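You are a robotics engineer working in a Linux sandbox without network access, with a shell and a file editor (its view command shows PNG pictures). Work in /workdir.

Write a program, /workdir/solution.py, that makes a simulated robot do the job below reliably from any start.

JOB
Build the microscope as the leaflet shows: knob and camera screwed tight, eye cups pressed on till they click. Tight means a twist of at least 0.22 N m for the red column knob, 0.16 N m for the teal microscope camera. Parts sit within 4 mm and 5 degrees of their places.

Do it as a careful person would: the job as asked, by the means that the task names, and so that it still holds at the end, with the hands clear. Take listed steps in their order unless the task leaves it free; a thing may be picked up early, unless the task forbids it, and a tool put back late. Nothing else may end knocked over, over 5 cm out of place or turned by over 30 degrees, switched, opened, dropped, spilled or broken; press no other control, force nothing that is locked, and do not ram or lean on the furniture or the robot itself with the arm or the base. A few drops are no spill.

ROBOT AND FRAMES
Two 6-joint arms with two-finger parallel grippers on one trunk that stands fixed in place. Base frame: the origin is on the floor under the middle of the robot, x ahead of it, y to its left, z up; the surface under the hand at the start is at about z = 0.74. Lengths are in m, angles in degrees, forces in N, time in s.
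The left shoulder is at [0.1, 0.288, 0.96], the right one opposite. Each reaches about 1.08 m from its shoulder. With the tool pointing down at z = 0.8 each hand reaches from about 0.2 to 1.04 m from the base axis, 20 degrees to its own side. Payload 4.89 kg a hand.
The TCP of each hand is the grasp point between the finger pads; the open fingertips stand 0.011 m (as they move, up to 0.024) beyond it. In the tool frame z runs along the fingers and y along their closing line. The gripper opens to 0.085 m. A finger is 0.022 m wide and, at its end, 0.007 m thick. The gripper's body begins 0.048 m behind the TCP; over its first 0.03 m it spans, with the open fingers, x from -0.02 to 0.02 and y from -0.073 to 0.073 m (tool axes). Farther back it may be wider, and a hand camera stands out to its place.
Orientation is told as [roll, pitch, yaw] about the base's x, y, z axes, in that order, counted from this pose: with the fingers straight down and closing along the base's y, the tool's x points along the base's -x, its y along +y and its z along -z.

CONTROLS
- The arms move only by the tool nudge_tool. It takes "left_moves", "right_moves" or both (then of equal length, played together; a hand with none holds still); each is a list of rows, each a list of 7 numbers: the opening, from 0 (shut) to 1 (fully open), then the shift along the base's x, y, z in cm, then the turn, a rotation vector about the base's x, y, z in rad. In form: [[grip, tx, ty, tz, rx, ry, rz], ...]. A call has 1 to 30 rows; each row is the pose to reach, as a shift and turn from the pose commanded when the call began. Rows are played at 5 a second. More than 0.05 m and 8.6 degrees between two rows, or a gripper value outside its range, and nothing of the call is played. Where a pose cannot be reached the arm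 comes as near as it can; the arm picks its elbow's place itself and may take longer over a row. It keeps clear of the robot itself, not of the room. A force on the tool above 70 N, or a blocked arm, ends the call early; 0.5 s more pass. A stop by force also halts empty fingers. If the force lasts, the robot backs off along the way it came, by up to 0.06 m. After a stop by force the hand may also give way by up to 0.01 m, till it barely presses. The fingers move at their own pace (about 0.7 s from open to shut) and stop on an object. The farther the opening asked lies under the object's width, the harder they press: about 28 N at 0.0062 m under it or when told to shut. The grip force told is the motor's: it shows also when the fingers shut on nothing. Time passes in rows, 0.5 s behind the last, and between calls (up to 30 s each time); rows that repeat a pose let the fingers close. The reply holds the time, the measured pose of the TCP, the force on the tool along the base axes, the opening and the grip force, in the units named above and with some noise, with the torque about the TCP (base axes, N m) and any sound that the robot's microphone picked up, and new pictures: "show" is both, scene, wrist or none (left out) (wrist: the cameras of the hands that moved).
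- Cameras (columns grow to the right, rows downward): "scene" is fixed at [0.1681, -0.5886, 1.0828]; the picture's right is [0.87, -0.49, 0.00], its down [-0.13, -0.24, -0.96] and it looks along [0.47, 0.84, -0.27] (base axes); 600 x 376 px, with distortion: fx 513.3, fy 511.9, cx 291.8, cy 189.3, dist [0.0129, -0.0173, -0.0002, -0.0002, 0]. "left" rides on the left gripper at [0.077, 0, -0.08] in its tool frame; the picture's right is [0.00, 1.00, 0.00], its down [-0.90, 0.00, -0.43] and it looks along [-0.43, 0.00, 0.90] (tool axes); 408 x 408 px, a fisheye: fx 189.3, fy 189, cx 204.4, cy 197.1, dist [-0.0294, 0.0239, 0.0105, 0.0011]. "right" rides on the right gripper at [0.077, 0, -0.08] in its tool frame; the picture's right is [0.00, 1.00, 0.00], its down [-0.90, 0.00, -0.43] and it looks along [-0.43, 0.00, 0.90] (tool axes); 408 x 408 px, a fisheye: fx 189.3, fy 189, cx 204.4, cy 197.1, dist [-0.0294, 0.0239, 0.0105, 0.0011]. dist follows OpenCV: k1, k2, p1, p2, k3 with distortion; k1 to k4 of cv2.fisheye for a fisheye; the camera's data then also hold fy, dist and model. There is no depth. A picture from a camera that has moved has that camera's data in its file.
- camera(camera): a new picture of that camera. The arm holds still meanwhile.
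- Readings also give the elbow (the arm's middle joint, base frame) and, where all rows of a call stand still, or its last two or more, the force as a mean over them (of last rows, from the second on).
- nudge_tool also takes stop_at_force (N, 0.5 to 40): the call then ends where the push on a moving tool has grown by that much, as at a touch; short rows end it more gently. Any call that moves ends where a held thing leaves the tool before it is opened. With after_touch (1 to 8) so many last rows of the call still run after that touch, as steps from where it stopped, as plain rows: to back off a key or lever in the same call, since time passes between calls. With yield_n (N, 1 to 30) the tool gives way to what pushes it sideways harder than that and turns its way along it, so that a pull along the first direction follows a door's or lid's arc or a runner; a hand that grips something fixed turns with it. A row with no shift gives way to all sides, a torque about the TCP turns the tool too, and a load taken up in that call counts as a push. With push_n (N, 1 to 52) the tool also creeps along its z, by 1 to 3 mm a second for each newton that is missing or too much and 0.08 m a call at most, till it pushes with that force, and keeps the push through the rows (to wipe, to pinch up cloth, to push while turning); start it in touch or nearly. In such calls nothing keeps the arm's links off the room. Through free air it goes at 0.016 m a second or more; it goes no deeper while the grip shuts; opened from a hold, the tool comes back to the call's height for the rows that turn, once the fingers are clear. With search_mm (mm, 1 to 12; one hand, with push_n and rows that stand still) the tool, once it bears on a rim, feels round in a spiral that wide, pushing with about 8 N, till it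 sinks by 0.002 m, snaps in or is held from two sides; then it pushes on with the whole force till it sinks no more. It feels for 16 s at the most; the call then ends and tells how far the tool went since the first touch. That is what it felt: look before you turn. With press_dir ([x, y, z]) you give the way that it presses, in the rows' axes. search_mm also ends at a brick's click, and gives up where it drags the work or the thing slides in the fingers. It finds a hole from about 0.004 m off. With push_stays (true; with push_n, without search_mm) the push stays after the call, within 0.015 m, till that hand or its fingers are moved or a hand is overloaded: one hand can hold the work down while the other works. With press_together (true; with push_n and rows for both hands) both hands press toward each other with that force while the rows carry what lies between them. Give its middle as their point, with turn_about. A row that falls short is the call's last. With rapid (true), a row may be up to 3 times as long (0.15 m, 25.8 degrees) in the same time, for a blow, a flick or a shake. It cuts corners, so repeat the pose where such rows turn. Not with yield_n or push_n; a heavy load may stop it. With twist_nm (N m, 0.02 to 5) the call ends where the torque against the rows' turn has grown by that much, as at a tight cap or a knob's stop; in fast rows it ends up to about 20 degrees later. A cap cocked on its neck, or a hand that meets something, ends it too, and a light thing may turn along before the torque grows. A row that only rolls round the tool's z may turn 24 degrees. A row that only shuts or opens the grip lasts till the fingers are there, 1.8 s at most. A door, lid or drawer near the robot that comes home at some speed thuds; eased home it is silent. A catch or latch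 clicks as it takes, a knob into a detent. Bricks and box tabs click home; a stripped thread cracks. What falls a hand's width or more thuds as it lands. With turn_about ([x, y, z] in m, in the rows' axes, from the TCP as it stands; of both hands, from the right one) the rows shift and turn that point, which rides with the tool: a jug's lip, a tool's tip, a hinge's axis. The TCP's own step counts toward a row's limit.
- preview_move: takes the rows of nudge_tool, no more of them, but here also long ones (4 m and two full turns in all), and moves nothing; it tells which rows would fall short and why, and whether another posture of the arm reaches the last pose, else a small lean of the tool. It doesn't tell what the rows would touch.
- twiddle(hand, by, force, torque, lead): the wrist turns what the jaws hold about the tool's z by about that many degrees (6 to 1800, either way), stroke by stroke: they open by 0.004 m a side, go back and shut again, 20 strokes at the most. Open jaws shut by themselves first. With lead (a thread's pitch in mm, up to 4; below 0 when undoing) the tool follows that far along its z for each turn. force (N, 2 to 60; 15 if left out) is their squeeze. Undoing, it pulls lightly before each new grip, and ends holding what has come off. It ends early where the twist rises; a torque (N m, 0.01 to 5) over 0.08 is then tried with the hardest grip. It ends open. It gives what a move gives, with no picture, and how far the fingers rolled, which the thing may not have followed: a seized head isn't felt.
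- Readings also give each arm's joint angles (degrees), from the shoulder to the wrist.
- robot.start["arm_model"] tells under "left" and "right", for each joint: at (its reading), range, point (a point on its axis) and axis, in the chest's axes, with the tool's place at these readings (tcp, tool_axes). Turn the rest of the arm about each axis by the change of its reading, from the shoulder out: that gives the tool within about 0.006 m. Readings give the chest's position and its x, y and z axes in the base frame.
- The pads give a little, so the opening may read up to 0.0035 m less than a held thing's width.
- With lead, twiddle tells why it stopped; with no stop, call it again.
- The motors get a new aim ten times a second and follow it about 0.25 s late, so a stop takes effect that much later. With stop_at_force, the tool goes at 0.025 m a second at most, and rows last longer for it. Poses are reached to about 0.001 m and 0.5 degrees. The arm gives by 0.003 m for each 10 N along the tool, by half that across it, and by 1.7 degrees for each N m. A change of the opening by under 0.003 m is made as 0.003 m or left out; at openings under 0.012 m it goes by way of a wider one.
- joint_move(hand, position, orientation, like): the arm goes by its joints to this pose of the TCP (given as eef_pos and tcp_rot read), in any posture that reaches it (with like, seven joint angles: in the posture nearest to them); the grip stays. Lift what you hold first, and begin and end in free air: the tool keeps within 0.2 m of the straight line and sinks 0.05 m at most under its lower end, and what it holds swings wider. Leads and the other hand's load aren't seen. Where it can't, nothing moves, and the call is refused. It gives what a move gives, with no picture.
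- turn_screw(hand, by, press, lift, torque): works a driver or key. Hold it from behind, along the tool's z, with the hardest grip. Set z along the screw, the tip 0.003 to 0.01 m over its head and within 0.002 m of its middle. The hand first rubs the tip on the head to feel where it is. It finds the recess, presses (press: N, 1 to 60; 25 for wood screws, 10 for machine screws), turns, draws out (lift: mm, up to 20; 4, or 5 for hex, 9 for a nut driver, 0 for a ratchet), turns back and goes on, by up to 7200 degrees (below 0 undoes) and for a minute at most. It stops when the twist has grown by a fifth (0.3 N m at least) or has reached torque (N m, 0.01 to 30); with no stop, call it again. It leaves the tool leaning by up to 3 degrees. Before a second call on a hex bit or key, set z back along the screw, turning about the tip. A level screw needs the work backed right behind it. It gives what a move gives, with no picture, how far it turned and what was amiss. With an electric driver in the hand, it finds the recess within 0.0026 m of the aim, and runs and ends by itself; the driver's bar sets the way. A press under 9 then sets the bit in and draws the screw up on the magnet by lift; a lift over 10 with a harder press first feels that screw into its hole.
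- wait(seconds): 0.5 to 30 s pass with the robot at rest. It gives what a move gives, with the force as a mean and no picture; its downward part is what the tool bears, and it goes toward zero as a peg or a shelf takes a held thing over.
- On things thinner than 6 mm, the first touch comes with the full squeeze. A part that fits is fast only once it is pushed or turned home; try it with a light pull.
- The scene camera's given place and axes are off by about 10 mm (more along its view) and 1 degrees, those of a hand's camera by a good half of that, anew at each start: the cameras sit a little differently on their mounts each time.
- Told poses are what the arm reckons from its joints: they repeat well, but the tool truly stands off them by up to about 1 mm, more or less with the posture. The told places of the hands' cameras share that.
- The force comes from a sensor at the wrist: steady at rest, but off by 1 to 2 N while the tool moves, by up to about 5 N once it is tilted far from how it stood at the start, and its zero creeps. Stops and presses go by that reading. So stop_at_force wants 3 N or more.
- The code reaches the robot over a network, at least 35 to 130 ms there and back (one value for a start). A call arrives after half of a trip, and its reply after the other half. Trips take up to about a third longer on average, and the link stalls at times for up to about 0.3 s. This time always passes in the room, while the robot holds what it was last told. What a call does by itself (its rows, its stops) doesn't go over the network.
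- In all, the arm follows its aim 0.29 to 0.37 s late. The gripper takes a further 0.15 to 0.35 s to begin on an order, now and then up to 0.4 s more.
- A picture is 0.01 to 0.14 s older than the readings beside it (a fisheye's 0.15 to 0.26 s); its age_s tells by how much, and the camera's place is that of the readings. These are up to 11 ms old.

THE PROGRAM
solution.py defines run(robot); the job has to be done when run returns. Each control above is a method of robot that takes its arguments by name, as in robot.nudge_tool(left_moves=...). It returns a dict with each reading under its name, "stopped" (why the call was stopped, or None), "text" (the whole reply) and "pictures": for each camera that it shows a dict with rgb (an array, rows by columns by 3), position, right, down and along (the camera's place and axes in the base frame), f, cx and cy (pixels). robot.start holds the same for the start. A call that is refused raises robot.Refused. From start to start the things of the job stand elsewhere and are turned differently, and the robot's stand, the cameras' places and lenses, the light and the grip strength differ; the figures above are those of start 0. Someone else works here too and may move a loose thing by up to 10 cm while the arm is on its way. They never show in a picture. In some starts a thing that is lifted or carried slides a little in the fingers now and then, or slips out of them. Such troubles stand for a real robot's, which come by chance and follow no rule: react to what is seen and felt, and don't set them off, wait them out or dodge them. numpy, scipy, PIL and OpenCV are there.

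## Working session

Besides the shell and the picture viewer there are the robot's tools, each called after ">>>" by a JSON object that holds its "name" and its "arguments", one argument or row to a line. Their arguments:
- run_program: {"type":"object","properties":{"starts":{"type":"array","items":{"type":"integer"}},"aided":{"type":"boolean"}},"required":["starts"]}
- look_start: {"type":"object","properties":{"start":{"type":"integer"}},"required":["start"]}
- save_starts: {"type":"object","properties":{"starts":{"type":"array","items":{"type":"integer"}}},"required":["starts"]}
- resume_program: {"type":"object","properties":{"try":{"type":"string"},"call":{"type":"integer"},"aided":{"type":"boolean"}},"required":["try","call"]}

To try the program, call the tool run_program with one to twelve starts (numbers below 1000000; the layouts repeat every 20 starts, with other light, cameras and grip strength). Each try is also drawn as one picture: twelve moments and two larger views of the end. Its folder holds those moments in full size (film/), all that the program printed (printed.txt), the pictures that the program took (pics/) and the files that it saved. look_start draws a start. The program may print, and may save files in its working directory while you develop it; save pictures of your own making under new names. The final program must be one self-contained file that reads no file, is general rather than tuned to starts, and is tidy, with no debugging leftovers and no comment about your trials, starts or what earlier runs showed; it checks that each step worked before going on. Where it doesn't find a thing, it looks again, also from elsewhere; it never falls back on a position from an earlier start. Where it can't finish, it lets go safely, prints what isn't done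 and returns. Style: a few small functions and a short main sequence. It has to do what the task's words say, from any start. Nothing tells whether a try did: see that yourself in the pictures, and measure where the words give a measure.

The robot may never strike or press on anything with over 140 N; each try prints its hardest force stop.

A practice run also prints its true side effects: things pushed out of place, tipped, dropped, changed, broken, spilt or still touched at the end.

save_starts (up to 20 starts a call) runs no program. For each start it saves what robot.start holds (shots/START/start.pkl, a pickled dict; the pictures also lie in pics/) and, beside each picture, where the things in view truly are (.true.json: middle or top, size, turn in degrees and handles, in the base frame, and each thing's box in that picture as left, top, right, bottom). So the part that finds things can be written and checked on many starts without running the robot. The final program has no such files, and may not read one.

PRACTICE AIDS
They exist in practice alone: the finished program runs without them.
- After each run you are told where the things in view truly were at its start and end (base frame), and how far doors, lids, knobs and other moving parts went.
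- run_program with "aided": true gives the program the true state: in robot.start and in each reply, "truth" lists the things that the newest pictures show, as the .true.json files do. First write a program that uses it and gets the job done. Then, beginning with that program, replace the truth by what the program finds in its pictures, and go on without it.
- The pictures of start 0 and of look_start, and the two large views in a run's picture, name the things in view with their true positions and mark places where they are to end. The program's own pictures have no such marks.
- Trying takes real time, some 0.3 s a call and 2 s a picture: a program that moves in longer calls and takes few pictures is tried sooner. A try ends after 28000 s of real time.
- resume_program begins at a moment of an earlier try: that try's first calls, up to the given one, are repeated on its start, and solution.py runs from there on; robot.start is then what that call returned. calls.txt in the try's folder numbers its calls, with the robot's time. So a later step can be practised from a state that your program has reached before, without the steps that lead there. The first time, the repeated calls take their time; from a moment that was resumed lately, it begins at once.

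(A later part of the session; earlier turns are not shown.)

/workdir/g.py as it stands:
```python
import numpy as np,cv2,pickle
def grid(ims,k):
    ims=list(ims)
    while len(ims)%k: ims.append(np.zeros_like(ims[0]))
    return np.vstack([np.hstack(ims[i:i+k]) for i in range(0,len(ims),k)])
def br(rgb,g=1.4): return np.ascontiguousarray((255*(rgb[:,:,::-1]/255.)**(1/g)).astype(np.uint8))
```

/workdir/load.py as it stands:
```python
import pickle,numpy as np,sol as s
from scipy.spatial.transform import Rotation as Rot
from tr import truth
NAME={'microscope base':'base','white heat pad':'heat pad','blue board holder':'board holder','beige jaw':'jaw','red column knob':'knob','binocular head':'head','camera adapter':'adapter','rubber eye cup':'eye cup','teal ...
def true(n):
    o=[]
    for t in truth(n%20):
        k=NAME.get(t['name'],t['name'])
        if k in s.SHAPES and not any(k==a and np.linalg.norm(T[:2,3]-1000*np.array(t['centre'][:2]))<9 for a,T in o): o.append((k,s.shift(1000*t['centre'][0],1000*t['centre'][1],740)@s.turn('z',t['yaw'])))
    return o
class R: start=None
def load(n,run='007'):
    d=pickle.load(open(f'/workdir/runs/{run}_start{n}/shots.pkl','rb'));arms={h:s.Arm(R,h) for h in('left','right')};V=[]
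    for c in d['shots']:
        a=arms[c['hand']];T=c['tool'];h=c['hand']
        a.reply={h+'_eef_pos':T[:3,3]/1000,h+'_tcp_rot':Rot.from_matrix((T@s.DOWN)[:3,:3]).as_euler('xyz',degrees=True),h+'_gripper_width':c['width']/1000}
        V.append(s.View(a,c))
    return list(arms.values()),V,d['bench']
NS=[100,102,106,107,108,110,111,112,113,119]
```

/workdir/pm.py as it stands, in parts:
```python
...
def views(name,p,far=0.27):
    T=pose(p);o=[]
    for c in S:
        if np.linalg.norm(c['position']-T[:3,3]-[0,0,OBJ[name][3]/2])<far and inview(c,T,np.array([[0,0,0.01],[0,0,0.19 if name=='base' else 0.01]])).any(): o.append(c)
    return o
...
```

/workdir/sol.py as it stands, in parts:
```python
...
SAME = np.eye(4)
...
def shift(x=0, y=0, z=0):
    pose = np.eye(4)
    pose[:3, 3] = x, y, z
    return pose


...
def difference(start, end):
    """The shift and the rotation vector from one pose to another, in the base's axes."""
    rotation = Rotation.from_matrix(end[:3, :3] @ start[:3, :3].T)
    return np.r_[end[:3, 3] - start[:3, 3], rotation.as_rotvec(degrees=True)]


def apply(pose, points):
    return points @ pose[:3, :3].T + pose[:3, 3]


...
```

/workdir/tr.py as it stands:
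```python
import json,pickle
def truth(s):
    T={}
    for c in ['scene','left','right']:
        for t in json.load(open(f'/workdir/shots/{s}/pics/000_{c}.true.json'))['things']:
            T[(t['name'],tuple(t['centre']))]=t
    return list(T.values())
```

```bash
cd /workdir; tail -n +19 runs/010_start111/log.txt | cut -c1-420 | sed 's/    0.0 / /' | head -150
```

```text
  35 adjust left 0.74 [-1.10 6.47 4.82 -0.38 -0.34 -0.93] [-0.00 0.00 1.03]
  35 adjust right 0.75 [-1.28 1.95 -0.26 -0.28 0.13 -0.45] [0.18 -0.80 -0.12]
  35 CHECKPOINT ==== heat pad
  35 plan 1.17 [0.00 0.00 22.59 0.00 0.00 0.00] 50
  37 before grasp 0.99 [1.14 -0.21 0.00 0.00 0.00 0.02]
  39  112.9 reached [-0.07 -0.00 -0.74 0.20 -0.09 0.23]
  40  114.9 gripped 49.90 [43.50] [-0.10 -0.10 0.00 0.01 -0.04 -0.01] [0.03 0.50 -0.24 0.02 -0.40 0.13]
  42 hold free 0.87 [-0.57 0.88 -0.22 -0.04 0.09 0.14] 49.90 [0.10 0.10 -1.60 -0.02 0.02 -0.03]
  42 hold flat 0.88 [-0.63 0.90 0.00 -0.00 -0.00 -0.00]
  45 hold free 0.88 [0.64 -0.20 -0.13 -0.02 -0.08 0.10] 49.90 [0.20 -0.10 -1.00 0.01 0.02 0.00]
  45 hold flat 0.87 [0.44 -0.18 0.00 -0.00 0.00 0.00]
  45 stack 0.57 [0.30 -0.68 0.00 0.00 0.00 0.11]
  47  128.7 CHECKPOINT aimed
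  48  131.0 lower 13 at [0.01 0.00 12.60 -0.10 -0.30 0.31] [-0.40 -0.40 -0.70 0.03 -0.07 0.01] None 
  49  132.3 lower 3 at [0.11 0.01 3.40 -0.10 -0.30 0.31] [-0.30 -0.60 -1.00 0.06 -0.04 0.01] None 
  50  134.2 lower -2.50 at [-0.10 -0.29 0.30 -0.10 0.00 0.21] [0.10 0.30 -0.20 -0.08 0.02 0.00] stopped in row 7 (left hand): the force on the tool changed by as much as was asked; the commanded pose now lies on the row's line, as far along as the tool got 
  53 released 1.00 [-0.22 -0.32 0.06 -0.03 -0.10 -0.07]
  53 CHECKPOINT ==== board holder
  53 plan 0.80 [0.00 0.00 23.09 0.00 0.00 0.00] 50
  55 before grasp 0.74 [-0.35 0.08 0.00 0.00 0.00 -0.18]
  57  144.5 reached [-0.15 0.15 -0.04 -0.13 0.29 0.18]
  58  146.8 gripped 49.90 [43.20] [0.90 0.20 -0.20 0.07 0.09 -0.04] [-0.05 0.35 -0.04 -0.22 0.18 0.08]
  60 hold free 0.79 [0.25 -0.37 -0.73 -0.01 -0.03 -0.03] 49.90 [0.20 0.10 -1.90 -0.03 0.01 0.01]
  60 hold flat 0.70 [0.11 -0.39 -0.00 0.00 0.00 -0.00]
  62 hold free 0.83 [0.37 -0.39 -0.22 0.02 -0.13 -0.03] 49.90 [0.60 0.10 -1.10 -0.03 0.06 0.01]
  62 hold flat 0.81 [0.30 -0.41 0.00 0.00 0.00 0.00]
  62 stack 0.62 [-0.03 0.15 0.00 0.00 0.00 -0.02]
  64  154.8 CHECKPOINT aimed
  65  156.9 lower 5 at [0.31 0.14 5.50 0.10 -0.20 -0.12] [0.10 -0.50 -2.10 0.05 0.00 0.01] None 
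  66  158.0 lower 3 at [0.41 0.14 2.80 0.10 -0.20 -0.12] [0.40 0.00 -1.80 -0.01 0.04 0.01] None 
  67  160.1 lower -2.50 at [0.43 0.01 -0.20 -0.00 0.00 -0.12] [0.20 -0.10 0.00 -0.06 0.07 0.00] stopped in row 7 (left hand): the force on the tool changed by as much as was asked; the commanded pose now lies on the row's line, as far along as the tool got 
  70 released 0.69 [-0.31 0.07 0.04 -0.02 -0.11 -0.17]
  70 CHECKPOINT ==== jaw
  70 plan 0.27 [0.00 0.00 37.65 0.00 0.00 90.00] 15.70
  72 before grasp 0.86 [-0.23 0.27 0.00 0.00 0.00 -0.30]
  74  170.2 reached [0.01 -0.18 -0.18 0.00 0.00 0.33]
  75  171.7 gripped 16.10 [43.40] [0.10 0.00 0.10 -0.02 0.00 0.02] [-0.09 -0.18 -0.28 0.00 0.00 0.33]
  77 hold free 0.75 [0.09 -0.17 -1.48 -0.03 1.47 0.07] 16.10 [-0.20 -0.20 -0.30 0.02 -0.04 -0.01]
  77 hold flat 0.73 [0.23 -0.16 -0.00 -0.00 -0.00 0.00]
  79 hold free 0.72 [0.22 -0.31 -2.90 0.00 -1.10 0.03] 16.10 [1.10 0.20 -0.40 -0.03 0.15 0.00]
  79 hold flat 0.66 [-1.58 -0.36 -0.00 0.00 -0.00 0.00]
  79 stack 0.60 [-0.65 0.36 -0.00 0.00 -0.00 -0.07]
  79 host 0.69 [-0.69 0.67 -0.00 0.00 -0.00 0.12]
  81  181.1 CHECKPOINT aimed
  82  183.4 lower 8 at [0.63 -0.10 8.40 -0.52 -0.01 0.10] [0.40 0.30 0.20 -0.05 0.03 0.00] None 
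  83  184.7 lower 3 at [0.63 0.00 2.60 -0.52 -0.01 0.10] [0.30 0.00 -0.50 -0.01 0.02 0.01] None 
  84  186.6 lower -2.50 at [0.64 -0.10 0.30 -0.52 -0.01 0.10] [0.00 -0.30 0.20 0.03 -0.05 -0.01] stopped in row 7 (left hand): the force on the tool changed by as much as was asked; the commanded pose now lies on the row's line, as far along as the tool got 
  87 released 0.72 [0.17 -0.30 0.01 0.04 0.03 -0.25]
  87 CHECKPOINT ==== jaw
  87 plan 0.03 [0.00 0.00 37.65 0.00 0.00 90.00] 15.70
  89 before grasp 0.82 [0.28 0.55 0.00 0.00 0.00 0.26]
  91  197.9 reached [-0.47 0.11 -0.48 -0.21 -0.08 -0.26]
  92  199.4 gripped 16.10 [43.60] [-0.10 -0.60 0.50 0.09 -0.02 0.00] [-0.47 0.11 -0.38 -0.21 -0.08 -0.26]
  94 hold free 0.78 [-0.27 -1.09 -0.81 0.06 1.76 -0.14] 16.10 [0.40 0.00 -0.30 0.00 0.06 -0.01]
  94 hold flat 0.74 [0.25 -1.08 0.00 0.00 -0.00 0.00]
  96 hold free 0.75 [-0.65 -0.48 -1.14 0.04 0.75 -0.07] 16.10 [0.50 -0.30 -0.20 0.03 0.05 0.01]
  96 hold flat 0.68 [-0.84 -0.39 0.00 0.00 -0.00 0.00]
  96 stack 0.74 [-0.19 0.01 -0.00 0.00 -0.00 -0.05]
  96 host 0.83 [0.24 0.03 -0.00 0.00 -0.00 -0.03]
  98  207.6 CHECKPOINT aimed
  99  209.9 lower 8 at [0.32 -0.27 7.81 0.38 -0.11 0.25] [0.00 -0.30 0.00 0.03 -0.02 0.01] None 
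 100  211.0 lower 3 at [0.42 -0.16 2.91 0.38 -0.11 0.25] [0.00 0.10 -0.80 0.01 0.01 0.02] None 
 101  213.1 lower -2.50 at [0.35 0.13 -0.09 0.38 -0.01 0.25] [0.40 0.10 0.40 -0.02 0.03 0.01] stopped in row 7 (left hand): the force on the tool changed by as much as was asked; the commanded pose now lies on the row's line, as far along as the tool got 
 104 released 0.79 [0.34 -0.35 0.00 0.04 0.02 0.23]
 104 CHECKPOINT ==== long spacer
 104 plan 5.15 [-11.01 0.00 44.79 0.00 -40.00 0.00] 36
 106 before grasp 0.86 [0.49 -0.18 0.00 0.00 0.00 0.16]
 108  224.6 reached [0.18 0.24 0.16 -0.09 -0.05 0.12]
 109  226.3 gripped 36.00 [44.50] [-0.10 0.50 -0.80 -0.07 -0.08 0.02] [0.18 0.14 0.06 -0.00 -0.00 0.12]
 111 hold free 0.82 [-0.41 0.39 1.02 -0.01 -0.51 0.00] 36.00 [0.00 0.30 -2.40 -0.17 -0.09 -0.01]
 111 hold flat 0.72 [-0.18 0.32 0.00 0.00 0.00 0.00]
 113 hold free 0.82 [-0.81 -0.30 0.62 0.03 0.80 -0.02] 36.00 [0.70 1.40 -0.60 -0.14 0.03 -0.10]
 113 hold flat 0.76 [-0.31 -0.36 0.00 0.00 0.00 -0.00]
 113 stack 0.65 [0.24 -0.20 0.00 0.00 0.00 0.02]
 115  235.5 CHECKPOINT aimed
 116  237.8 lower 136 at [0.87 0.28 136.22 -0.08 -0.10 0.04] [0.40 0.90 -0.40 -0.08 0.02 -0.06] None 
 117  244.1 lower 3 at [0.67 0.37 2.72 -0.08 -0.10 0.04] [-0.30 0.70 -1.00 -0.05 -0.12 -0.03] None 
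 118  246.0 lower -2.50 at [0.88 0.18 0.22 -0.08 -0.10 0.04] [0.30 0.80 0.50 -0.06 -0.02 -0.04] stopped in row 7 (left hand): the force on the tool changed by as much as was asked; the commanded pose now lies on the row's line, as far along as the tool got 
 121 released 0.71 [0.25 0.11 -0.05 0.03 0.02 -0.14]
 121 CHECKPOINT ==== ring light
 121 plan 1.90 [-0.00 14.90 26.90 7.85 -7.85 89.75] 28.20
 124 before grasp 0.60 [-0.11 -0.84 0.00 0.00 0.00 -0.25]
 126  262.7 reached [0.22 0.05 -0.13 0.09 -0.20 0.27]
 127  264.2 gripped 28.10 [43.60] [-1.40 -0.40 0.70 0.05 -0.15 0.02] [0.32 0.15 -0.43 -0.01 -0.20 0.29]
 129 hold free 0.73 [-0.45 1.38 -0.38 0.03 -0.01 0.01] 28.10 [0.40 -0.40 -1.20 0.03 0.07 -0.03]
 129 hold flat 0.71 [-0.62 1.36 -0.00 -0.00 -0.00 -0.00]
 132 hold free 0.72 [-1.78 0.08 -0.07 -0.02 0.05 0.08] 28.10 [0.20 -0.30 -1.30 0.04 -0.01 0.02]
 132 hold flat 0.71 [-1.75 0.17 -0.00 -0.00 -0.00 -0.00]
 132 stack 0.68 [-0.24 -0.05 0.00 0.00 0.00 0.11]
 134  277.5 CHECKPOINT aimed
 135  279.8 lower 96 at [0.33 0.77 96.14 0.30 -0.20 0.03] [0.30 -0.20 -0.90 0.02 0.02 0.01] None 
 136  284.5 lower 3 at [0.02 0.95 2.74 0.30 -0.20 0.03] [0.00 -0.10 -1.20 0.01 -0.02 0.02] None 
 137  286.6 lower -2.50 at [0.28 0.91 -0.43 0.60 -0.10 0.05] [-0.40 0.30 -0.60 -0.03 -0.07 0.01] stopped in row 7 (left hand): the force on the tool changed by as much as was asked; the commanded pose now lies on the row's line, as far along as the tool got 
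 140 released 0.69 [0.35 -0.04 -0.19 0.10 0.11 -0.07]
 140 CHECKPOINT ==== focus arm
 140 plan 0.06 [0.00 56.00 48.08 0.00 0.00 90.00] 44
 142 before grasp 0.78 [0.26 0.29 0.00 0.00 0.00 0.01]
 144  298.2 reached [-0.35 -0.17 0.15 0.25 0.26 -0.01]
 145  300.2 gripped 43.90 [43.70] [0.30 0.00 0.20 -0.05 -0.07 0.00] [-0.05 -0.07 -0.05 0.27 0.36 -0.01]
 147 hold free 0.82 [0.01 -0.12 -0.27 0.05 0.07 -0.04] 43.90 [0.20 0.00 -3.50 -0.05 -0.07 -0.01]
 147 hold flat 0.82 [0.01 -0.16 -0.00 -0.00 0.00 -0.00]
 149 hold free 0.83 [0.07 -0.00 -0.11 0.03 0.06 -0.02] 43.90 [0.80 -0.40 -3.40 0.03 0.01 0.00]
 149 hold flat 0.84 [0.07 -0.04 -0.00 0.00 -0.00 -0.00]
 149 stack 0.60 [-0.07 0.31 0.00 0.00 0.00 -0.13]
 151  308.7 CHECKPOINT aimed
 152  310.8 lower 68 at [-0.06 0.33 68.00 0.00 -0.00 0.00] [1.30 -0.50 -3.40 0.03 -0.16 0.03] None 
 153  314.3 lower 3 at [0.03 0.23 3.30 0.00 -0.10 0.00] [4.00 -1.50 -3.10 0.12 -0.09 0.07] None 
 154  316.2 lower -2.50 at [0.15 0.05 0.20 -0.10 -0.00 0.00] [1.10 -0.80 -2.40 0.14 -0.11 0.03] stopped in row 7 (left hand): the force on the tool changed by as much as was asked; the commanded pose now lies on the row's line, as far along as the tool got 
 157 released 0.79 [0.27 0.56 -0.08 0.26 -0.07 -0.01]
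 157 CHECKPOINT ==== short spacer
 157 plan 0.96 [0.00 0.00 28.12 0.00 0.00 0.00] 36
 159 before grasp 0.72 [0.15 0.08 0.00 0.00 0.00 -0.28]
 161  328.6 reached [0.15 -0.12 0.10 0.01 -0.20 -0.30]
 162  330.9 gripped 36.00 [43.40] [0.30 -0.30 -0.40 0.03 0.04 0.01] [0.15 -0.12 -0.00 0.11 -0.19 -0.30]
 164 hold free 0.76 [-0.24 -0.02 0.13 -0.01 -0.80 0.00] 36.00 [0.30 -0.20 -0.90 0.00 0.03 0.01]
 164 hold flat 0.77 [-0.40 -0.03 -0.00 -0.00 -0.00 -0.00]
 166 hold free 0.71 [-0.30 -0.09 -0.19 -0.01 -0.40 -0.01] 36.00 [0.00 -0.40 0.00 0.07 0.00 0.01]
 166 hold flat 0.72 [-0.53 -0.09 0.00 0.00 -0.00 0.00]
 166 stack 0.67 [0.06 -0.38 0.00 0.00 0.00 0.07]
 168  340.0 CHECKPOINT aimed
 169  342.3 lower 18 at [0.80 -0.08 19.80 -0.10 -0.00 -0.06] [0.30 -1.50 3.30 0.02 -0.02 -0.01] None 
 170  346.6 search [1.40 0.04 -0.30 -0.10 -0.00 -0.16] [0.10 -0.30 0.80 0.03 0.05 0.01] ow: [-0.0409, -0.3541, 1.368]
left joints allow a turn about the tool's z of: [160.0, -180.0]
the left tool went since the first touch: [0.0006, -0.0003, -0.0197]
chest position: [0.0001, -0.0002, 0.9601]
chest axes: [[1.0, 0.0, 0.0], [0.0, 1.0, 0.0001], [0.0, -0.0001, 1.0]]
stopped in row 3 (left hand): it sank and bears again, or is held from two sides; the commanded pose is now the measured one
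 171  348.1 lower -2.50 at [1.64 0.05 -0.40 -0.10 -0.10 -0.16] [-0.20 -0.40 3.90 0.04 0.03 0.01] None 
 174 released 0.72 [-0.60 -0.00 -0.07 -0.02 -0.03 0.13]
 174 CHECKPOINT ==== knob
 174 plan 0.00 [0.00 0.00 26.38 0.00 0.00 0.00] 33.60
 176 before grasp 0.73 [0.44 -0.14 0.00 0.00 0.00 0.00]
 178  359.6 reached [-0.09 -0.31 0.65 0.36 0.02 0.21]
 179  361.1 gripped 33.60 [44.00] [0.30 0.10 -0.10 -0.04 0.08 0.02] [0.31 0.19 0.35 0.11 0.40 -0.09]
 181 hold free 0.75 [0.14 -0.15 -0.75 0.00 1.98 0.00] 33.60 [1.00 0.30 -1.30 -0.06 0.12 0.00]
 181 hold flat 0.70 [0.38 -0.14 0.00 0.00 0.00 0.00]
 183 hold free 0.55 [1.08 -0.51 -0.32 0.02 0.23 -0.00] 33.60 [0.10 -0.60 -0.30 0.08 0.00 -0.01]
 183 hold flat 0.56 [0.95 -0.53 -0.00 0.00 -0.00 -0.00]
 183 stack 0.77 [0.11 0.02 0.00 0.00 0.00 -0.08]
 185  370.0 CHECKPOINT aimed
 186  372.1 lower -1 at [-0.01 0.01 7.80 -0.20 0.30 -0.07] [1.10 0.70 0.20 0.03 0.07 0.01] stopped in row 8 (left hand): the force on the tool changed by as much as was asked; the commanded pose now lies on the row's line, as far along as the tool got 
 187  440.4 twiddle [0.70 0.58 5.30 0.39 0.21 -160.07] time: 440.4
left_eef_pos: [0.6315, 0.3449, 0.9583]
left_tcp_rot: [0.0, -0.1, -147.4]
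left_ft_force: [0.2, -0.8, -0.9]
left_mean force: [0.27, -0.82, -0.62]
left_torque: [0.11, 0.02, 0.01]
left_gripper_width: 0.0504
left_grip_force: 0.1
left_joint angles: [-6.0, 14.7, 0.0, 101.1, 115.7, 89.9, -153.4]
```

View /workdir/runs/010_start111/film.png

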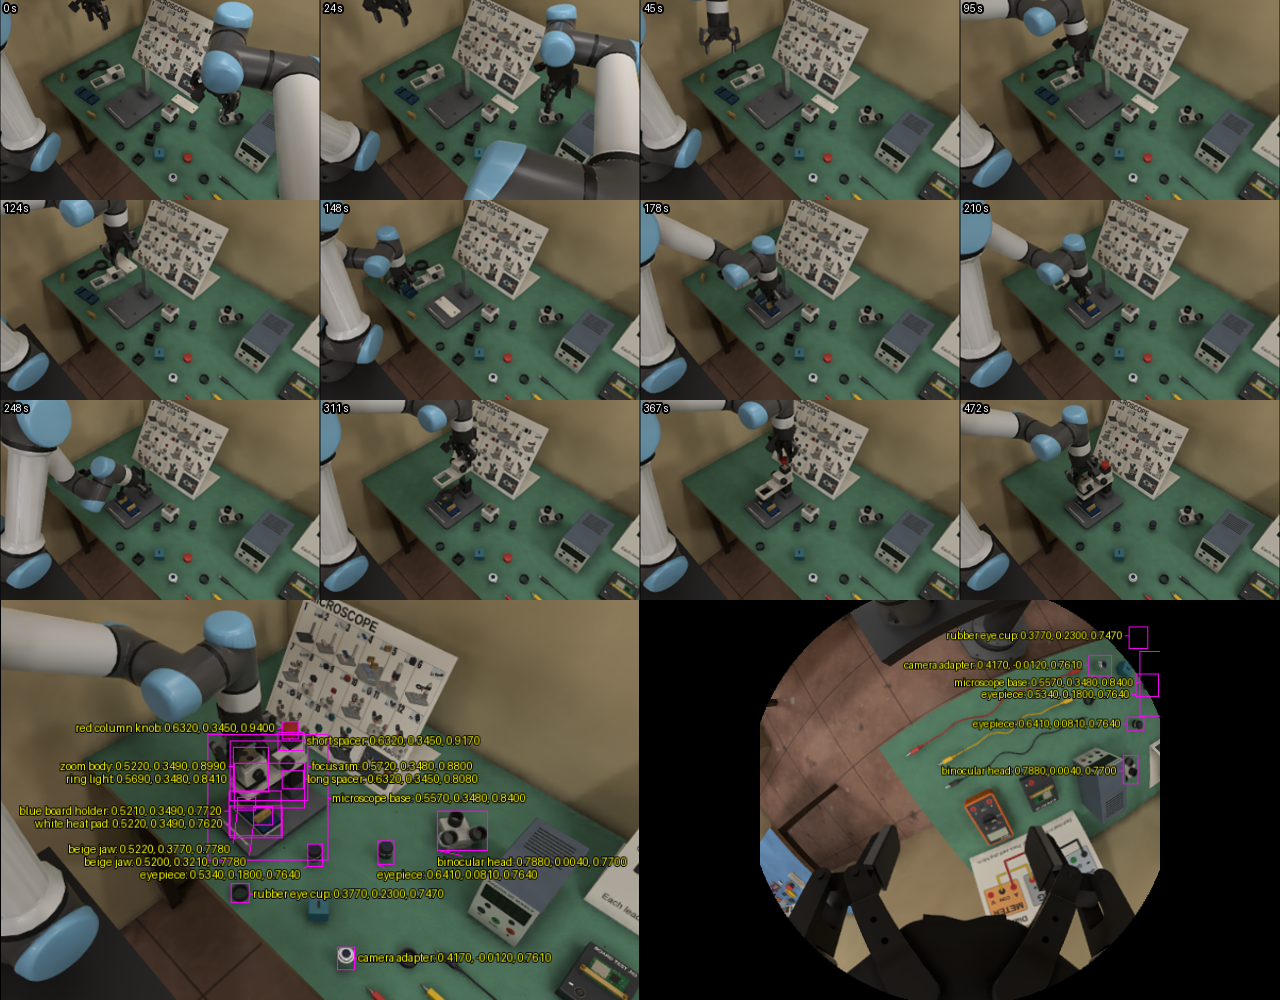

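```bash
cd /workdir && f(){ sed 's/    0.0 / /; s/stopped in row \([0-9]*\) (left hand): the force on the tool changed.*/STOP\1/' | cut -c1-330; }; tail -n +168 runs/010_start111/log.txt | f | head -50; echo; tail -n +19 runs/010_start101/log.txt | f | grep -v "^ *File\|^    \|CHECK\|reached" | head -60; echo;  tail -n +19 runs/010_start100/log.txt | f | grep -v "^ *File\|^    \|CHECK\|reached"| head -50
```

```text
left_joint angles: [-6.0, 14.7, 0.0, 101.1, 115.7, 89.9, -153.4]
left_elbow: [0.168, 0.4239, 1.371]
right_eef_pos: [0.4475, -0.489, 1.1579]
right_tcp_rot: [-0.4, -0.1, -30.0]
right_ft_force: [0.6, 0.4, 0.4]
right_mean force: [0.33, 0.42, 0.25]
right_torque: [-0.06, 0.07, 0.03]
right_gripper_width: 0.0852
right_grip_force: 0.1
right_joint angles: [-29.7, -16.4, 0.0, 101.7, 85.4, 90.4, 0.3]
right_elbow: [-0.0409, -0.3541, 1.368]
chest position: [0.0001, -0.0001, 0.9601]
chest axes: [[1.0, 0.0, 0.0], [0.0, 1.0, 0.0], [0.0, 0.0, 1.0]]
fingers rolled: 1060.0
strokes: 7
 190 released 0.77 [-0.76 1.44 -0.01 -0.06 0.01 0.00]
 190 CHECKPOINT ==== zoom body
 190 plan 0.56 [0.00 0.00 69.92 0.00 0.00 0.00] 56
 192 before grasp 0.71 [0.65 -0.68 0.00 0.00 0.00 -0.28]
 194  451.2 reached [0.12 -0.56 0.39 -0.40 0.20 0.31]
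 195  453.5 gripped 55.90 [42.90] [-1.60 1.90 -0.30 0.10 0.14 0.03] [0.32 -0.16 0.19 -0.40 0.20 0.21]
 197 hold free 0.63 [-1.06 0.91 0.53 0.12 0.48 0.03] 55.90 [0.50 -0.60 -4.40 0.08 0.06 -0.01]
 197 hold flat 0.59 [-0.77 0.95 0.00 -0.00 -0.00 0.00]
 200 hold free 0.65 [0.54 -0.32 -0.37 0.12 0.46 -0.12] 55.90 [0.50 -0.70 -4.30 0.08 0.06 0.00]
 200 hold flat 0.61 [0.15 -0.27 0.00 -0.00 0.00 0.00]
 200 stack 0.61 [0.10 -0.16 0.00 0.00 0.00 0.28]
 200 host 0.74 [0.10 -0.26 0.00 0.00 0.00 0.23]
 202  466.7 CHECKPOINT aimed
 203  469.0 lower 29 at [0.00 -0.05 29.12 -0.14 -0.27 -0.40] [0.30 -0.60 -4.10 0.09 0.06 0.03] None 
 204  470.7 lower 3 at [0.32 -0.00 15.92 -0.14 -0.27 -0.40] [0.10 -0.60 -2.90 0.11 0.10 0.02] STOP5
 205  472.0 lower -2.50 at [0.51 0.20 15.72 -0.14 -0.27 -0.40] [0.40 -0.10 -2.70 0.09 0.08 0.02] STOP4
 205  472.0 Traceback (most recent call last):
  File "solution.py", line 1088, in dev_run
    body(_R, world)
    ~~~~^^^^^^^^^^^
  File "solution.py", line 1103, in body
    mount(world, step)
    ~~~~~^^^^^^^^^^^^^
  File "solution.py", line 1028, in mount
    insert(arm, seat, step.depth)
    ~~~~~~^^^^^^^^^^^^^^^^^^^^^^^
  File "solution.py", line 996, in insert
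    raise Trouble(f"the {arm.load.name} did not go in")
<run_path>.Trouble: the zoom body did not go in


  35 adjust left 0.75 [2.04 -4.15 -0.69 0.55 -0.04 -0.20] [0.00 0.00 3.25]
  35 adjust right 0.73 [0.37 4.03 -0.04 -0.65 0.46 0.19] [-0.88 -2.28 -0.79]
  35 plan 0.39 [0.00 0.00 22.59 0.00 0.00 0.00] 50
  37 before grasp 0.83 [0.65 0.75 0.00 0.00 0.00 -0.11]
  40  118.5 gripped 49.90 [41.80] [0.20 0.50 3.60 -0.01 -0.11 0.05] [-0.13 -0.06 -1.55 0.06 -0.19 -0.27]
  42 hold free 0.91 [1.18 -0.55 -1.11 0.02 0.28 0.01] 49.90 [0.20 -0.10 -0.50 0.05 0.03 0.00]
  42 hold flat 0.75 [0.98 -0.33 0.00 0.00 0.00 -0.00]
  44 hold free 0.96 [-0.48 0.71 -1.22 -0.04 -0.05 0.01] 49.90 [0.00 0.20 0.30 -0.03 0.02 0.01]
  44 hold flat 0.68 [-0.76 0.43 0.00 -0.00 0.00 0.00]
  44 stack 0.60 [-0.55 1.25 0.00 0.00 0.00 -0.29]
  47  131.3 lower 13 at [-0.25 -0.31 15.20 -0.10 -0.00 -0.19] [-0.20 -0.30 0.60 0.02 0.09 0.05] STOP7
  48  150.3 search [1.31 -0.58 -0.30 0.00 -0.20 0.41] [-2.20 2.80 0.80 -0.05 0.06 -0.44] , 0.0]
right_gripper_width: 0.0853
right_grip_force: 0.0
right_joint angles: [-29.9, -16.5, 0.0, 101.8, 85.3, 90.2, 0.1]
right_elbow: [-0.041, -0.354, 1.3668]
left joints allow a turn about the tool's z of: [90.0, -260.0]
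the left tool went since the first touch: [-0.0001, -0.0011, 0.0]
chest position: [-0.0001, 0.0002, 0.9599]
chest axes: [[1.0, 0.0001, 0.0], [-0.0001, 1.0, 0.0], [0.0, 0.0, 1.0]]
  49  151.8 lower -2.50 at [1.41 -0.63 -0.30 -0.10 -0.20 0.41] [-0.10 0.00 1.10 0.00 0.01 -0.04] STOP4
  52 released 0.99 [-0.98 -0.30 0.18 0.01 -0.34 0.22]
  52 plan 0.34 [0.00 0.00 23.09 0.00 0.00 0.00] 50
  54 before grasp 0.73 [0.44 0.03 0.00 0.00 0.00 -0.10]
  57  167.0 gripped 49.90 [42.10] [-0.50 -0.30 3.50 0.02 -0.01 0.01] [-0.32 0.15 -1.05 0.00 0.00 -0.10]
  59 hold free 0.80 [0.29 -1.07 -1.41 0.11 -0.46 -0.20] 49.90 [0.20 0.10 -1.10 0.00 0.05 0.00]
  59 hold flat 0.39 [-0.32 -0.64 0.00 -0.00 0.00 0.00]
  61 hold free 0.55 [0.70 0.16 -2.09 0.01 -1.22 -0.00] 49.90 [-0.10 -0.30 -1.00 0.04 0.00 0.01]
  61 hold flat 0.35 [0.26 0.15 0.00 -0.00 0.00 -0.00]
  61 stack 0.58 [-0.07 -0.26 0.00 0.00 0.00 -0.09]
  64  179.6 lower 5 at [-1.05 0.18 7.30 -0.00 0.10 0.08] [-0.50 0.00 1.20 0.05 -0.02 0.01] STOP7
  65  183.3 search [-1.33 -0.70 -0.20 -0.00 0.10 0.08] [0.00 1.10 1.70 -0.03 -0.03 0.01] 
right_elbow: [-0.041, -0.354, 1.3668]
left joints allow a turn about the tool's z of: [80.0, -260.0]
the left tool went since the first touch: [-0.001, 0.0001, -0.0073]
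chest position: [-0.0001, 0.0001, 0.9599]
chest axes: [[1.0, 0.0, 0.0], [0.0, 1.0, 0.0], [0.0, 0.0, 1.0]]
stopped in row 3 (left hand): it sank and bears again, or is held from two sides; the commanded pose is now the measured one
  66  184.9 lower -2.50 at [-1.31 -0.50 -0.20 -0.00 0.10 0.08] [0.00 0.60 1.60 -0.01 -0.02 0.01] STOP4
  69 released 0.53 [0.77 -0.08 0.07 -0.01 0.02 0.22]
  69 plan 0.08 [0.00 0.00 37.65 0.00 0.00 90.00] 15.70
  71 before grasp 0.78 [1.04 -0.13 0.00 0.00 0.00 0.22]
  74  201.2 gripped 16.10 [42.90] [-0.10 -0.20 0.50 0.07 0.03 0.02] [-0.25 -0.43 0.51 -0.10 0.01 -0.31]
  76 hold free 0.88 [-0.05 -0.10 -1.68 0.03 0.79 -0.10] 16.10 [0.00 0.00 -0.50 0.02 0.02 0.01]
  76 hold flat 0.78 [-0.64 -0.13 -0.00 -0.00 0.00 -0.00]
  78 hold free 0.71 [-0.59 -1.03 -1.22 0.00 -1.76 -0.10] 16.10 [0.20 0.00 0.00 0.02 0.06 0.00]
  78 hold flat 0.58 [-1.16 -1.03 -0.00 0.00 -0.00 0.00]
  78 stack 0.51 [0.89 -0.41 0.00 -0.00 -0.00 0.39]
  78 host 0.66 [0.94 -0.30 0.00 -0.00 -0.00 0.27]
  81  211.9 lower 8 at [0.14 -0.27 8.08 -0.19 0.08 0.19] [0.30 0.00 0.40 0.02 0.07 0.01] None 
  82  213.3 lower 3 at [0.29 0.12 2.78 -0.19 0.08 0.19] [-0.20 0.20 0.40 0.01 0.03 0.01] None 
  83  215.1 lower -2.50 at [0.33 -0.18 2.09 -0.19 -0.02 0.19] [0.00 -0.30 1.30 0.05 0.02 0.01] STOP6
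  83  215.1 Traceback (most recent call last):
<run_path>.Trouble: the jaw did not go in


  34 adjust left 0.66 [3.85 0.65 7.69 -0.01 0.13 0.16] [-0.00 -0.00 1.01]
  34 adjust right 0.73 [1.59 -4.65 -5.92 -0.08 0.74 -0.69] [0.05 1.20 0.41]
  34 plan 3.55 [22.62 0.00 24.18 0.00 10.00 0.00] 50
  37 before grasp 0.96 [0.25 -0.73 0.00 0.00 0.00 -0.37]
  40  119.2 gripped 49.90 [42.40] [0.60 0.70 0.50 -0.11 0.10 0.00] [-0.35 0.95 -0.52 -0.00 -0.00 0.01]
  42 hold free 0.96 [0.31 0.74 -0.51 -0.02 -0.18 -0.19] 49.90 [0.50 0.50 -0.60 -0.08 0.08 -0.04]
  42 hold flat 0.96 [0.24 0.61 0.00 0.00 -0.00 0.00]
  45 hold free 0.96 [2.04 -0.13 0.24 0.06 0.23 -0.15] 49.90 [1.20 -0.20 0.60 -0.03 0.16 0.06]
  45 hold flat 0.96 [2.18 -0.26 -0.00 -0.00 -0.00 0.00]
  45 stack 0.52 [0.84 0.51 0.00 0.00 0.00 0.08]
  48  133.6 lower 13 at [-0.24 0.12 13.52 -0.49 0.10 -0.11] [-0.10 0.70 0.10 -0.11 0.21 0.03] None 
  49  135.1 lower 3 at [-0.34 -0.23 3.02 -0.39 0.10 -0.12] [1.30 -0.20 0.30 -0.03 0.22 0.04] None 
  50  136.9 lower -2.50 at [-0.14 0.07 0.62 -0.39 0.10 -0.12] [1.10 0.60 1.30 -0.14 0.18 0.04] STOP6
  53 released 1.00 [-0.69 0.01 0.04 0.01 0.13 0.15]
  53 plan 0.42 [0.00 0.00 23.09 0.00 0.00 0.00] 50
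  55 before grasp 0.81 [-0.09 -0.57 0.00 0.00 0.00 -0.19]
  58  150.7 gripped 49.90 [43.20] [1.30 0.00 0.60 0.04 0.16 -0.01] [0.09 -0.43 0.49 0.14 0.03 0.05]
  60 hold free 0.72 [0.17 1.42 -0.55 -0.02 -0.25 -0.04] 49.90 [0.80 -0.30 -1.00 0.03 0.12 -0.02]
  60 hold flat 0.74 [0.09 1.40 0.00 -0.00 0.00 -0.00]
  62 hold free 0.86 [0.49 0.50 -0.09 0.07 -0.12 -0.16] 49.90 [0.90 0.40 -0.40 -0.04 0.13 0.02]
  62 hold flat 0.86 [0.45 0.48 0.00 -0.00 -0.00 0.00]
  62 stack 0.56 [-0.41 -0.86 0.00 0.00 0.00 0.02]
  65  161.4 lower 5 at [-0.12 -0.03 7.70 -0.00 0.30 0.13] [1.20 0.00 0.30 0.01 0.16 0.00] STOP7
  66  179.6 search [-0.08 0.97 -0.60 0.00 0.20 -0.27] [-0.10 -4.60 5.50 -0.04 0.26 0.10] 
right_gripper_width: 0.0853
right_grip_force: 0.1
right_joint angles: [-30.1, -16.6, 0.0, 101.8, 85.3, 89.7, 0.0]
right_elbow: [-0.041, -0.3531, 1.3669]
left joints allow a turn about the tool's z of: [80.0, -260.0]
the left tool went since the first touch: [0.0003, -0.0001, -0.0006]
chest position: [-0.0001, 0.0, 0.96]
chest axes: [[1.0, 0.0, 0.0002], [0.0, 1.0, 0.0001], [-0.0002, -0.0001, 1.0]]
  67  180.9 lower -2.50 at [-0.08 0.87 -0.60 0.00 0.20 -0.37] [1.40 -0.70 1.00 -0.04 0.20 0.05] STOP3
  70 released 0.97 [-0.35 -0.18 0.04 -0.00 -0.12 -0.21]
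  70 plan 0.03 [0.00 0.00 37.65 0.00 0.00 90.00] 15.70
  72 before grasp 0.60 [0.35 -0.27 0.00 0.00 0.00 -0.93]
  75  195.5 gripped 15.90 [42.60] [1.50 -0.40 1.10 0.03 0.19 0.01] [-0.15 -0.05 -0.15 -0.21 0.07 -0.27]
  77 hold free 0.76 [0.71 1.28 -0.07 -0.05 -0.93 -0.04] 15.90 [0.50 0.30 -0.20 -0.05 0.08 -0.01]
  77 hold flat 0.76 [0.18 1.29 -0.00 -0.00 0.00 0.00]
  77 Traceback (most recent call last):
<run_path>.Trouble: the left arm has no free way
```

```bash
cd /workdir && export OMP_NUM_THREADS=1 OPENBLAS_NUM_THREADS=1 && cat > an.py <<'EOF'
import pickle,numpy as np,sys
from sol import *
np.set_printoptions(precision=2,suppress=True,linewidth=160)
def told(p):
    T=shift(*(1000*np.array(p['position'])));T[:3,:3]=np.c_[p['right'],p['down'],p['along']];return T
if __name__=='__main__':
  for run in sys.argv[1:]:
    V=pickle.load(open(f'runs/{run}/views.pkl','rb'));N=inv(V[0]['tool'])@told(V[0]);print(N.round(4))
    print(V[0].keys())
    for s in pickle.load(open(f'runs/{run}/snaps.pkl','rb')):
        print(s['n'],s['tag'],difference(s['tool'],told(s['picture'])@inv(N)),s['picture'].get('age_s'))
EOF
python an.py 010_start111 | head -40
```

```text
[[ -0.    -0.9   -0.43  76.1 ]
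 [  1.    -0.     0.    -0.7 ]
 [ -0.    -0.43   0.9  -79.  ]
 [  0.     0.     0.     1.  ]]
dict_keys(['position', 'right', 'down', 'along', 'f', 'cx', 'cy', 'fy', 'dist', 'model', 'age_s', 'rgb', 'hand', 'tool', 'width'])
37 pre [ 1.35  0.47 -0.03  0.    0.08  0.1 ] 0.218
42 hold [ 1.38  0.47  0.04  0.04  0.1  -0.01] 0.239
45 hold [-0.25 -1.47 -0.05  0.13 -0.01  0.01] 0.243
45 hover [-0.25 -1.47 -0.05  0.13 -0.01  0.01] 0.243
53 post [-0.07 -1.48  0.18  0.13 -0.03  0.09] 0.227
55 pre [ 0.07 -1.52 -0.    0.11  0.01  0.09] 0.248
60 hold [ 0.19 -1.32  0.24  0.06 -0.01 -0.  ] 0.226
62 hold [ 0.1  -1.49 -0.14  0.12 -0.03  0.06] 0.233
62 hover [ 0.1  -1.49 -0.14  0.12 -0.03  0.06] 0.233
70 post [-0.1  -1.45 -0.02  0.09 -0.04  0.04] 0.233
72 pre [ 0.57 -1.28  0.1   0.08 -0.04  0.01] 0.231
77 hold [ 0.17 -1.69 -0.05  0.13  0.03  0.09] 0.234
79 hold [-0.    0.2   0.25  0.03 -0.05  0.01] 0.226
79 hover [-0.    0.2   0.25  0.03 -0.05  0.01] 0.226
87 post [ 0.05  0.32  0.14 -0.01 -0.07  0.04] 0.234
89 pre [-0.29 -0.93  0.    0.01 -0.06  0.06] 0.224
94 hold [-0.38 -1.01 -0.01 -0.01 -0.06  0.05] 0.221
96 hold [ 0.18  0.31 -0.15  0.01  0.    0.09] 0.234
96 hover [ 0.18  0.31 -0.15  0.01  0.    0.09] 0.234
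104 post [ 0.08  0.05 -0.32 -0.07  0.    0.09] 0.228
106 pre [ 1.02  0.74 -0.9   0.    0.11  0.05] 0.228
111 hold [ 0.64  0.64 -1.18  0.02  0.05  0.02] 0.222
113 hold [-0.57  0.18 -0.87  0.   -0.07  0.04] 0.231
113 hover [-0.57  0.18 -0.87  0.   -0.07  0.04] 0.231
121 post [-0.27  0.21 -0.72  0.01 -0.05  0.06] 0.237
124 pre [ 1.85 -1.3   0.01  0.11  0.13  0.  ] 0.24
129 hold [ 1.56 -1.45 -0.24  0.12  0.08  0.04] 0.237
132 hold [-0.2   0.19 -0.23  0.01 -0.07  0.05] 0.23
132 hover [-0.2   0.19 -0.23  0.01 -0.07  0.05] 0.23
140 post [ 0.04  0.12 -0.25 -0.02  0.05 -0.  ] 0.217
142 pre [ 0.02  0.15  0.16 -0.01 -0.06  0.05] 0.223
147 hold [ 0.25  0.11  0.19 -0.01  0.02  0.07] 0.218
149 hold [ 0.18  0.22  0.02 -0.02  0.02  0.04] 0.215
149 hover [ 0.18  0.22  0.02 -0.02  0.02  0.04] 0.215
157 post [ 0.45  0.24 -0.2  -0.03  0.03  0.04] 0.23
```

```bash
cd /workdir && export OMP_NUM_THREADS=1 OPENBLAS_NUM_THREADS=1 && cat > an2.py <<'EOF'
from an import *
for run in sys.argv[1:]:
    V=pickle.load(open(f'runs/{run}/views.pkl','rb'))
    S=[dict(s['picture'],tool=s['tool'],hand=s['hand']) for s in pickle.load(open(f'runs/{run}/snaps.pkl','rb')) if s['tag']!='hold']
    for h in('left','right'):
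        L=[v for v in V+S if v['hand']==h]
        A=np.vstack([np.c_[v['tool'][:3,:3],np.eye(3)] for v in L]);b=np.concatenate([told(v)[:3,3]-v['tool'][:3,3] for v in L])
        x=np.linalg.lstsq(A,b,rcond=None)[0];r=(b-A@x).reshape(-1,3);print(run,h,len(L),x,'res',r.std(0),np.abs(r).max(0))
        if h=='left':
            for v in L[:16]:print('   ',v['tool'][:3,3].round(),told(v)[:3,3]-apply(v['tool'],np.array([77,0,-80])),difference(SAME,inv(v['tool'])@told(v))[3:])
EOF
python an2.py 010_start111 010_start101 | head -60
```

```text
010_start111 left 40 [ 76.99   0.04 -79.95   0.88  -0.66  -1.  ] res [0.17 0.16 0.14] [0.48 0.51 0.27]
    [ 581.  555. 1061.] [ 0.9 -0.7 -1. ] [-20.   -19.91  88.41]
    [ 676.  334. 1001.] [ 0.7  -0.54 -1.11] [-20.02 -19.98  88.37]
    [ 466.  397. 1000.] [ 0.83 -1.17 -1.27] [-20.13 -19.99  88.35]
    [675. 461. 999.] [ 0.66 -0.55 -0.84] [-19.99 -20.    88.34]
    [ 464.  524. 1000.] [ 1.04 -0.67 -1.05] [-20.07 -19.95  88.31]
    [ 675.  589. 1001.] [ 0.83 -0.8  -1.19] [-19.95 -19.93  88.32]
    [ 461.  613. 1000.] [ 0.96 -0.65 -1.28] [-19.96 -19.93  88.39]
    [537. 349. 991.] [ 1.1  -0.29 -1.27] [-20.03 -19.98  88.34]
    [538. 350. 989.] [ 0.83 -0.47 -1.01] [-20.01 -20.01  88.37]
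    [537. 349. 990.] [ 0.79 -0.51 -0.96] [-19.96 -20.03  88.38]
    [538. 349. 990.] [ 0.82 -0.45 -1.06] [-19.93 -19.99  88.35]
    [723. 190. 827.] [ 0.67 -0.49 -1.03] [-19.94 -19.94  88.3 ]
    [522. 350. 813.] [ 0.5  -0.78 -1.23] [-20.1  -20.01  88.38]
    [521. 350. 845.] [ 0.75 -0.78 -1.  ] [-20.1  -20.01  88.31]
    [443. 546. 828.] [ 0.78 -0.69 -1.17] [-20.09 -19.98  88.31]
    [521. 349. 813.] [ 0.88 -0.77 -1.3 ] [-20.08 -20.    88.33]
010_start111 right 7 [ 76.91  -0.13 -79.98   0.07   0.35  -0.28] res [0.2  0.06 0.21] [0.37 0.12 0.47]
010_start101 left 19 [ 76.93  -0.04 -80.22   0.34  -1.38  -1.59] res [0.15 0.17 0.11] [0.34 0.45 0.27]
    [ 596.  415. 1076.] [ 0.46 -1.7  -1.33] [-19.95 -19.97  88.38]
    [ 734.  271. 1000.] [ 0.27 -1.35 -1.51] [-19.97 -19.89  88.42]
    [ 527.  341. 1000.] [ 0.36 -1.49 -1.48] [-20.06 -19.97  88.39]
    [ 738.  399. 1000.] [ 0.44 -1.41 -1.54] [-20.07 -20.09  88.42]
    [ 530.  468. 1000.] [ 0.81 -1.25 -1.55] [-20.07 -19.84  88.46]
    [ 742.  526. 1000.] [ 0.44 -1.06 -1.43] [-19.95 -20.01  88.49]
    [ 473.  538. 1000.] [ 0.03 -1.19 -1.43] [-19.92 -20.04  88.34]
    [633. 305. 990.] [ 0.55 -1.46 -1.23] [-19.95 -19.85  88.44]
    [632. 304. 990.] [ 0.4  -1.42 -1.26] [-20.01 -19.94  88.48]
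    [634. 304. 990.] [ 0.05 -1.45 -1.4 ] [-20.   -20.1   88.45]
    [633. 304. 990.] [ 0.26 -1.51 -1.36] [-19.94 -20.05  88.42]
    [760. 148. 824.] [ 0.36 -1.15 -1.3 ] [-19.95 -19.85  88.5 ]
    [618. 299. 811.] [ 0.36 -1.44 -1.33] [-19.91 -20.01  88.44]
    [618. 299. 843.] [ 0.28 -1.35 -1.3 ] [-19.84 -20.07  88.45]
    [500. 549. 825.] [ 0.26 -1.22 -1.23] [-19.99 -19.9   88.52]
    [619. 299. 812.] [ 0.29 -1.53 -1.47] [-19.87 -20.06  88.41]
010_start101 right 7 [ 76.91   0.01 -80.07   0.3    0.39  -0.34] res [0.1  0.12 0.11] [0.17 0.17 0.22]
```

```bash
cd /workdir && export OMP_NUM_THREADS=1 OPENBLAS_NUM_THREADS=1 && cat > an3.py <<'EOF'
from an import *
import load
M=pickle.load(open('mounts2.pkl','rb'))
for n in load.NS:
    d=pickle.load(open(f'runs/007_start{n}/shots.pkl','rb'))['shots'];o=[]
    for h in('left','right'):
        L=[v for v in d if v['hand']==h]
        c=np.mean([told(v)[:3,3]-apply(v['tool'],np.array([77,0,-80])) for v in L],0);o+=[c,M[n,h][1]]
    print(n,*o)
EOF
python an3.py; cat t_adj.py | head -40; cat start0/pics/000_left.json
```

```text
100 [-0.11  1.04 -0.9 ] [ 0.5  -2.04  2.11] [-0.19 -0.23 -0.18] [ 0.75 -0.09 -0.3 ]
102 [ 0.8  -0.82 -1.07] [-0.62  0.88  1.05] [ 0.13  0.22 -0.36] [ 0.68 -1.16  1.21]
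106 [ 0.97  0.67 -1.09] [ 0.68 -0.32  0.98] [-0.31  0.14 -0.4 ] [ 1.13 -0.94  0.39]
107 [ 1.15  0.19 -1.21] [-0.32 -0.72  0.22] [-0.25  0.19 -0.27] [0.99 0.32 0.04]
108 [-0.91 -0.7  -1.07] [0.9  0.63 1.56] [ 0.25 -0.07 -0.22] [-1.1   0.83 -0.66]
110 [ 0.12  0.96 -0.95] [-0.42 -0.92  0.45] [-0.25 -0.13 -0.26] [ 0.36  0.36 -0.55]
111 [ 0.87 -0.65 -1.06] [-0.48  0.7   1.73] [ 0.1   0.28 -0.32] [-0.04 -0.59  0.28]
112 [-1.19  0.69 -1.43] [ 1.07 -0.52  2.04] [ 1.25  0.11 -7.22] [-0.21  0.83 -0.68]
113 [ 0.28  0.86 -0.95] [-0.36 -1.17  0.77] [-0.31 -0.13 -0.2 ] [0.54 0.35 0.96]
119 [-0.49 -1.02 -1.11] [0.83 2.   2.1 ] [ 0.46  0.04 -0.32] [ 0.02  0.37 -0.28]
from load import *
from g import *
import time
M=pickle.load(open('mounts.pkl','rb'));O={}
for n in NS:
    arms,V,B=load(n);T=[s.Thing(k,P) for k,P in true(n)]
    for a in arms:
        a.mount=M[n,a.name];t=time.time()
        q=s.adjust(a,[v for v in V if v.arm is a],[],T,(4,3,2,1.5),3)
        print(n,a.name,M[n,a.name].round(2),(a.mount-M[n,a.name]).round(2),a.offset.round(2),round(q,2),round(time.time()-t,1));O[n,a.name]=a.mount,a.offset
pickle.dump(O,open('mounts2.pkl','wb'))
{"position": [0.4778, 0.4302, 1.1355], "right": [0.0008, 1.0, -0.0002], "down": [0.903, -0.0006, 0.4297], "along": [0.4297, -0.0005, -0.903], "f": 189.3, "cx": 204.4, "cy": 197.1, "fy": 189.0, "dist": [-0.0294, 0.0239, 0.0105, 0.0011], "model": "fisheye", "age_s": 0.217}
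```

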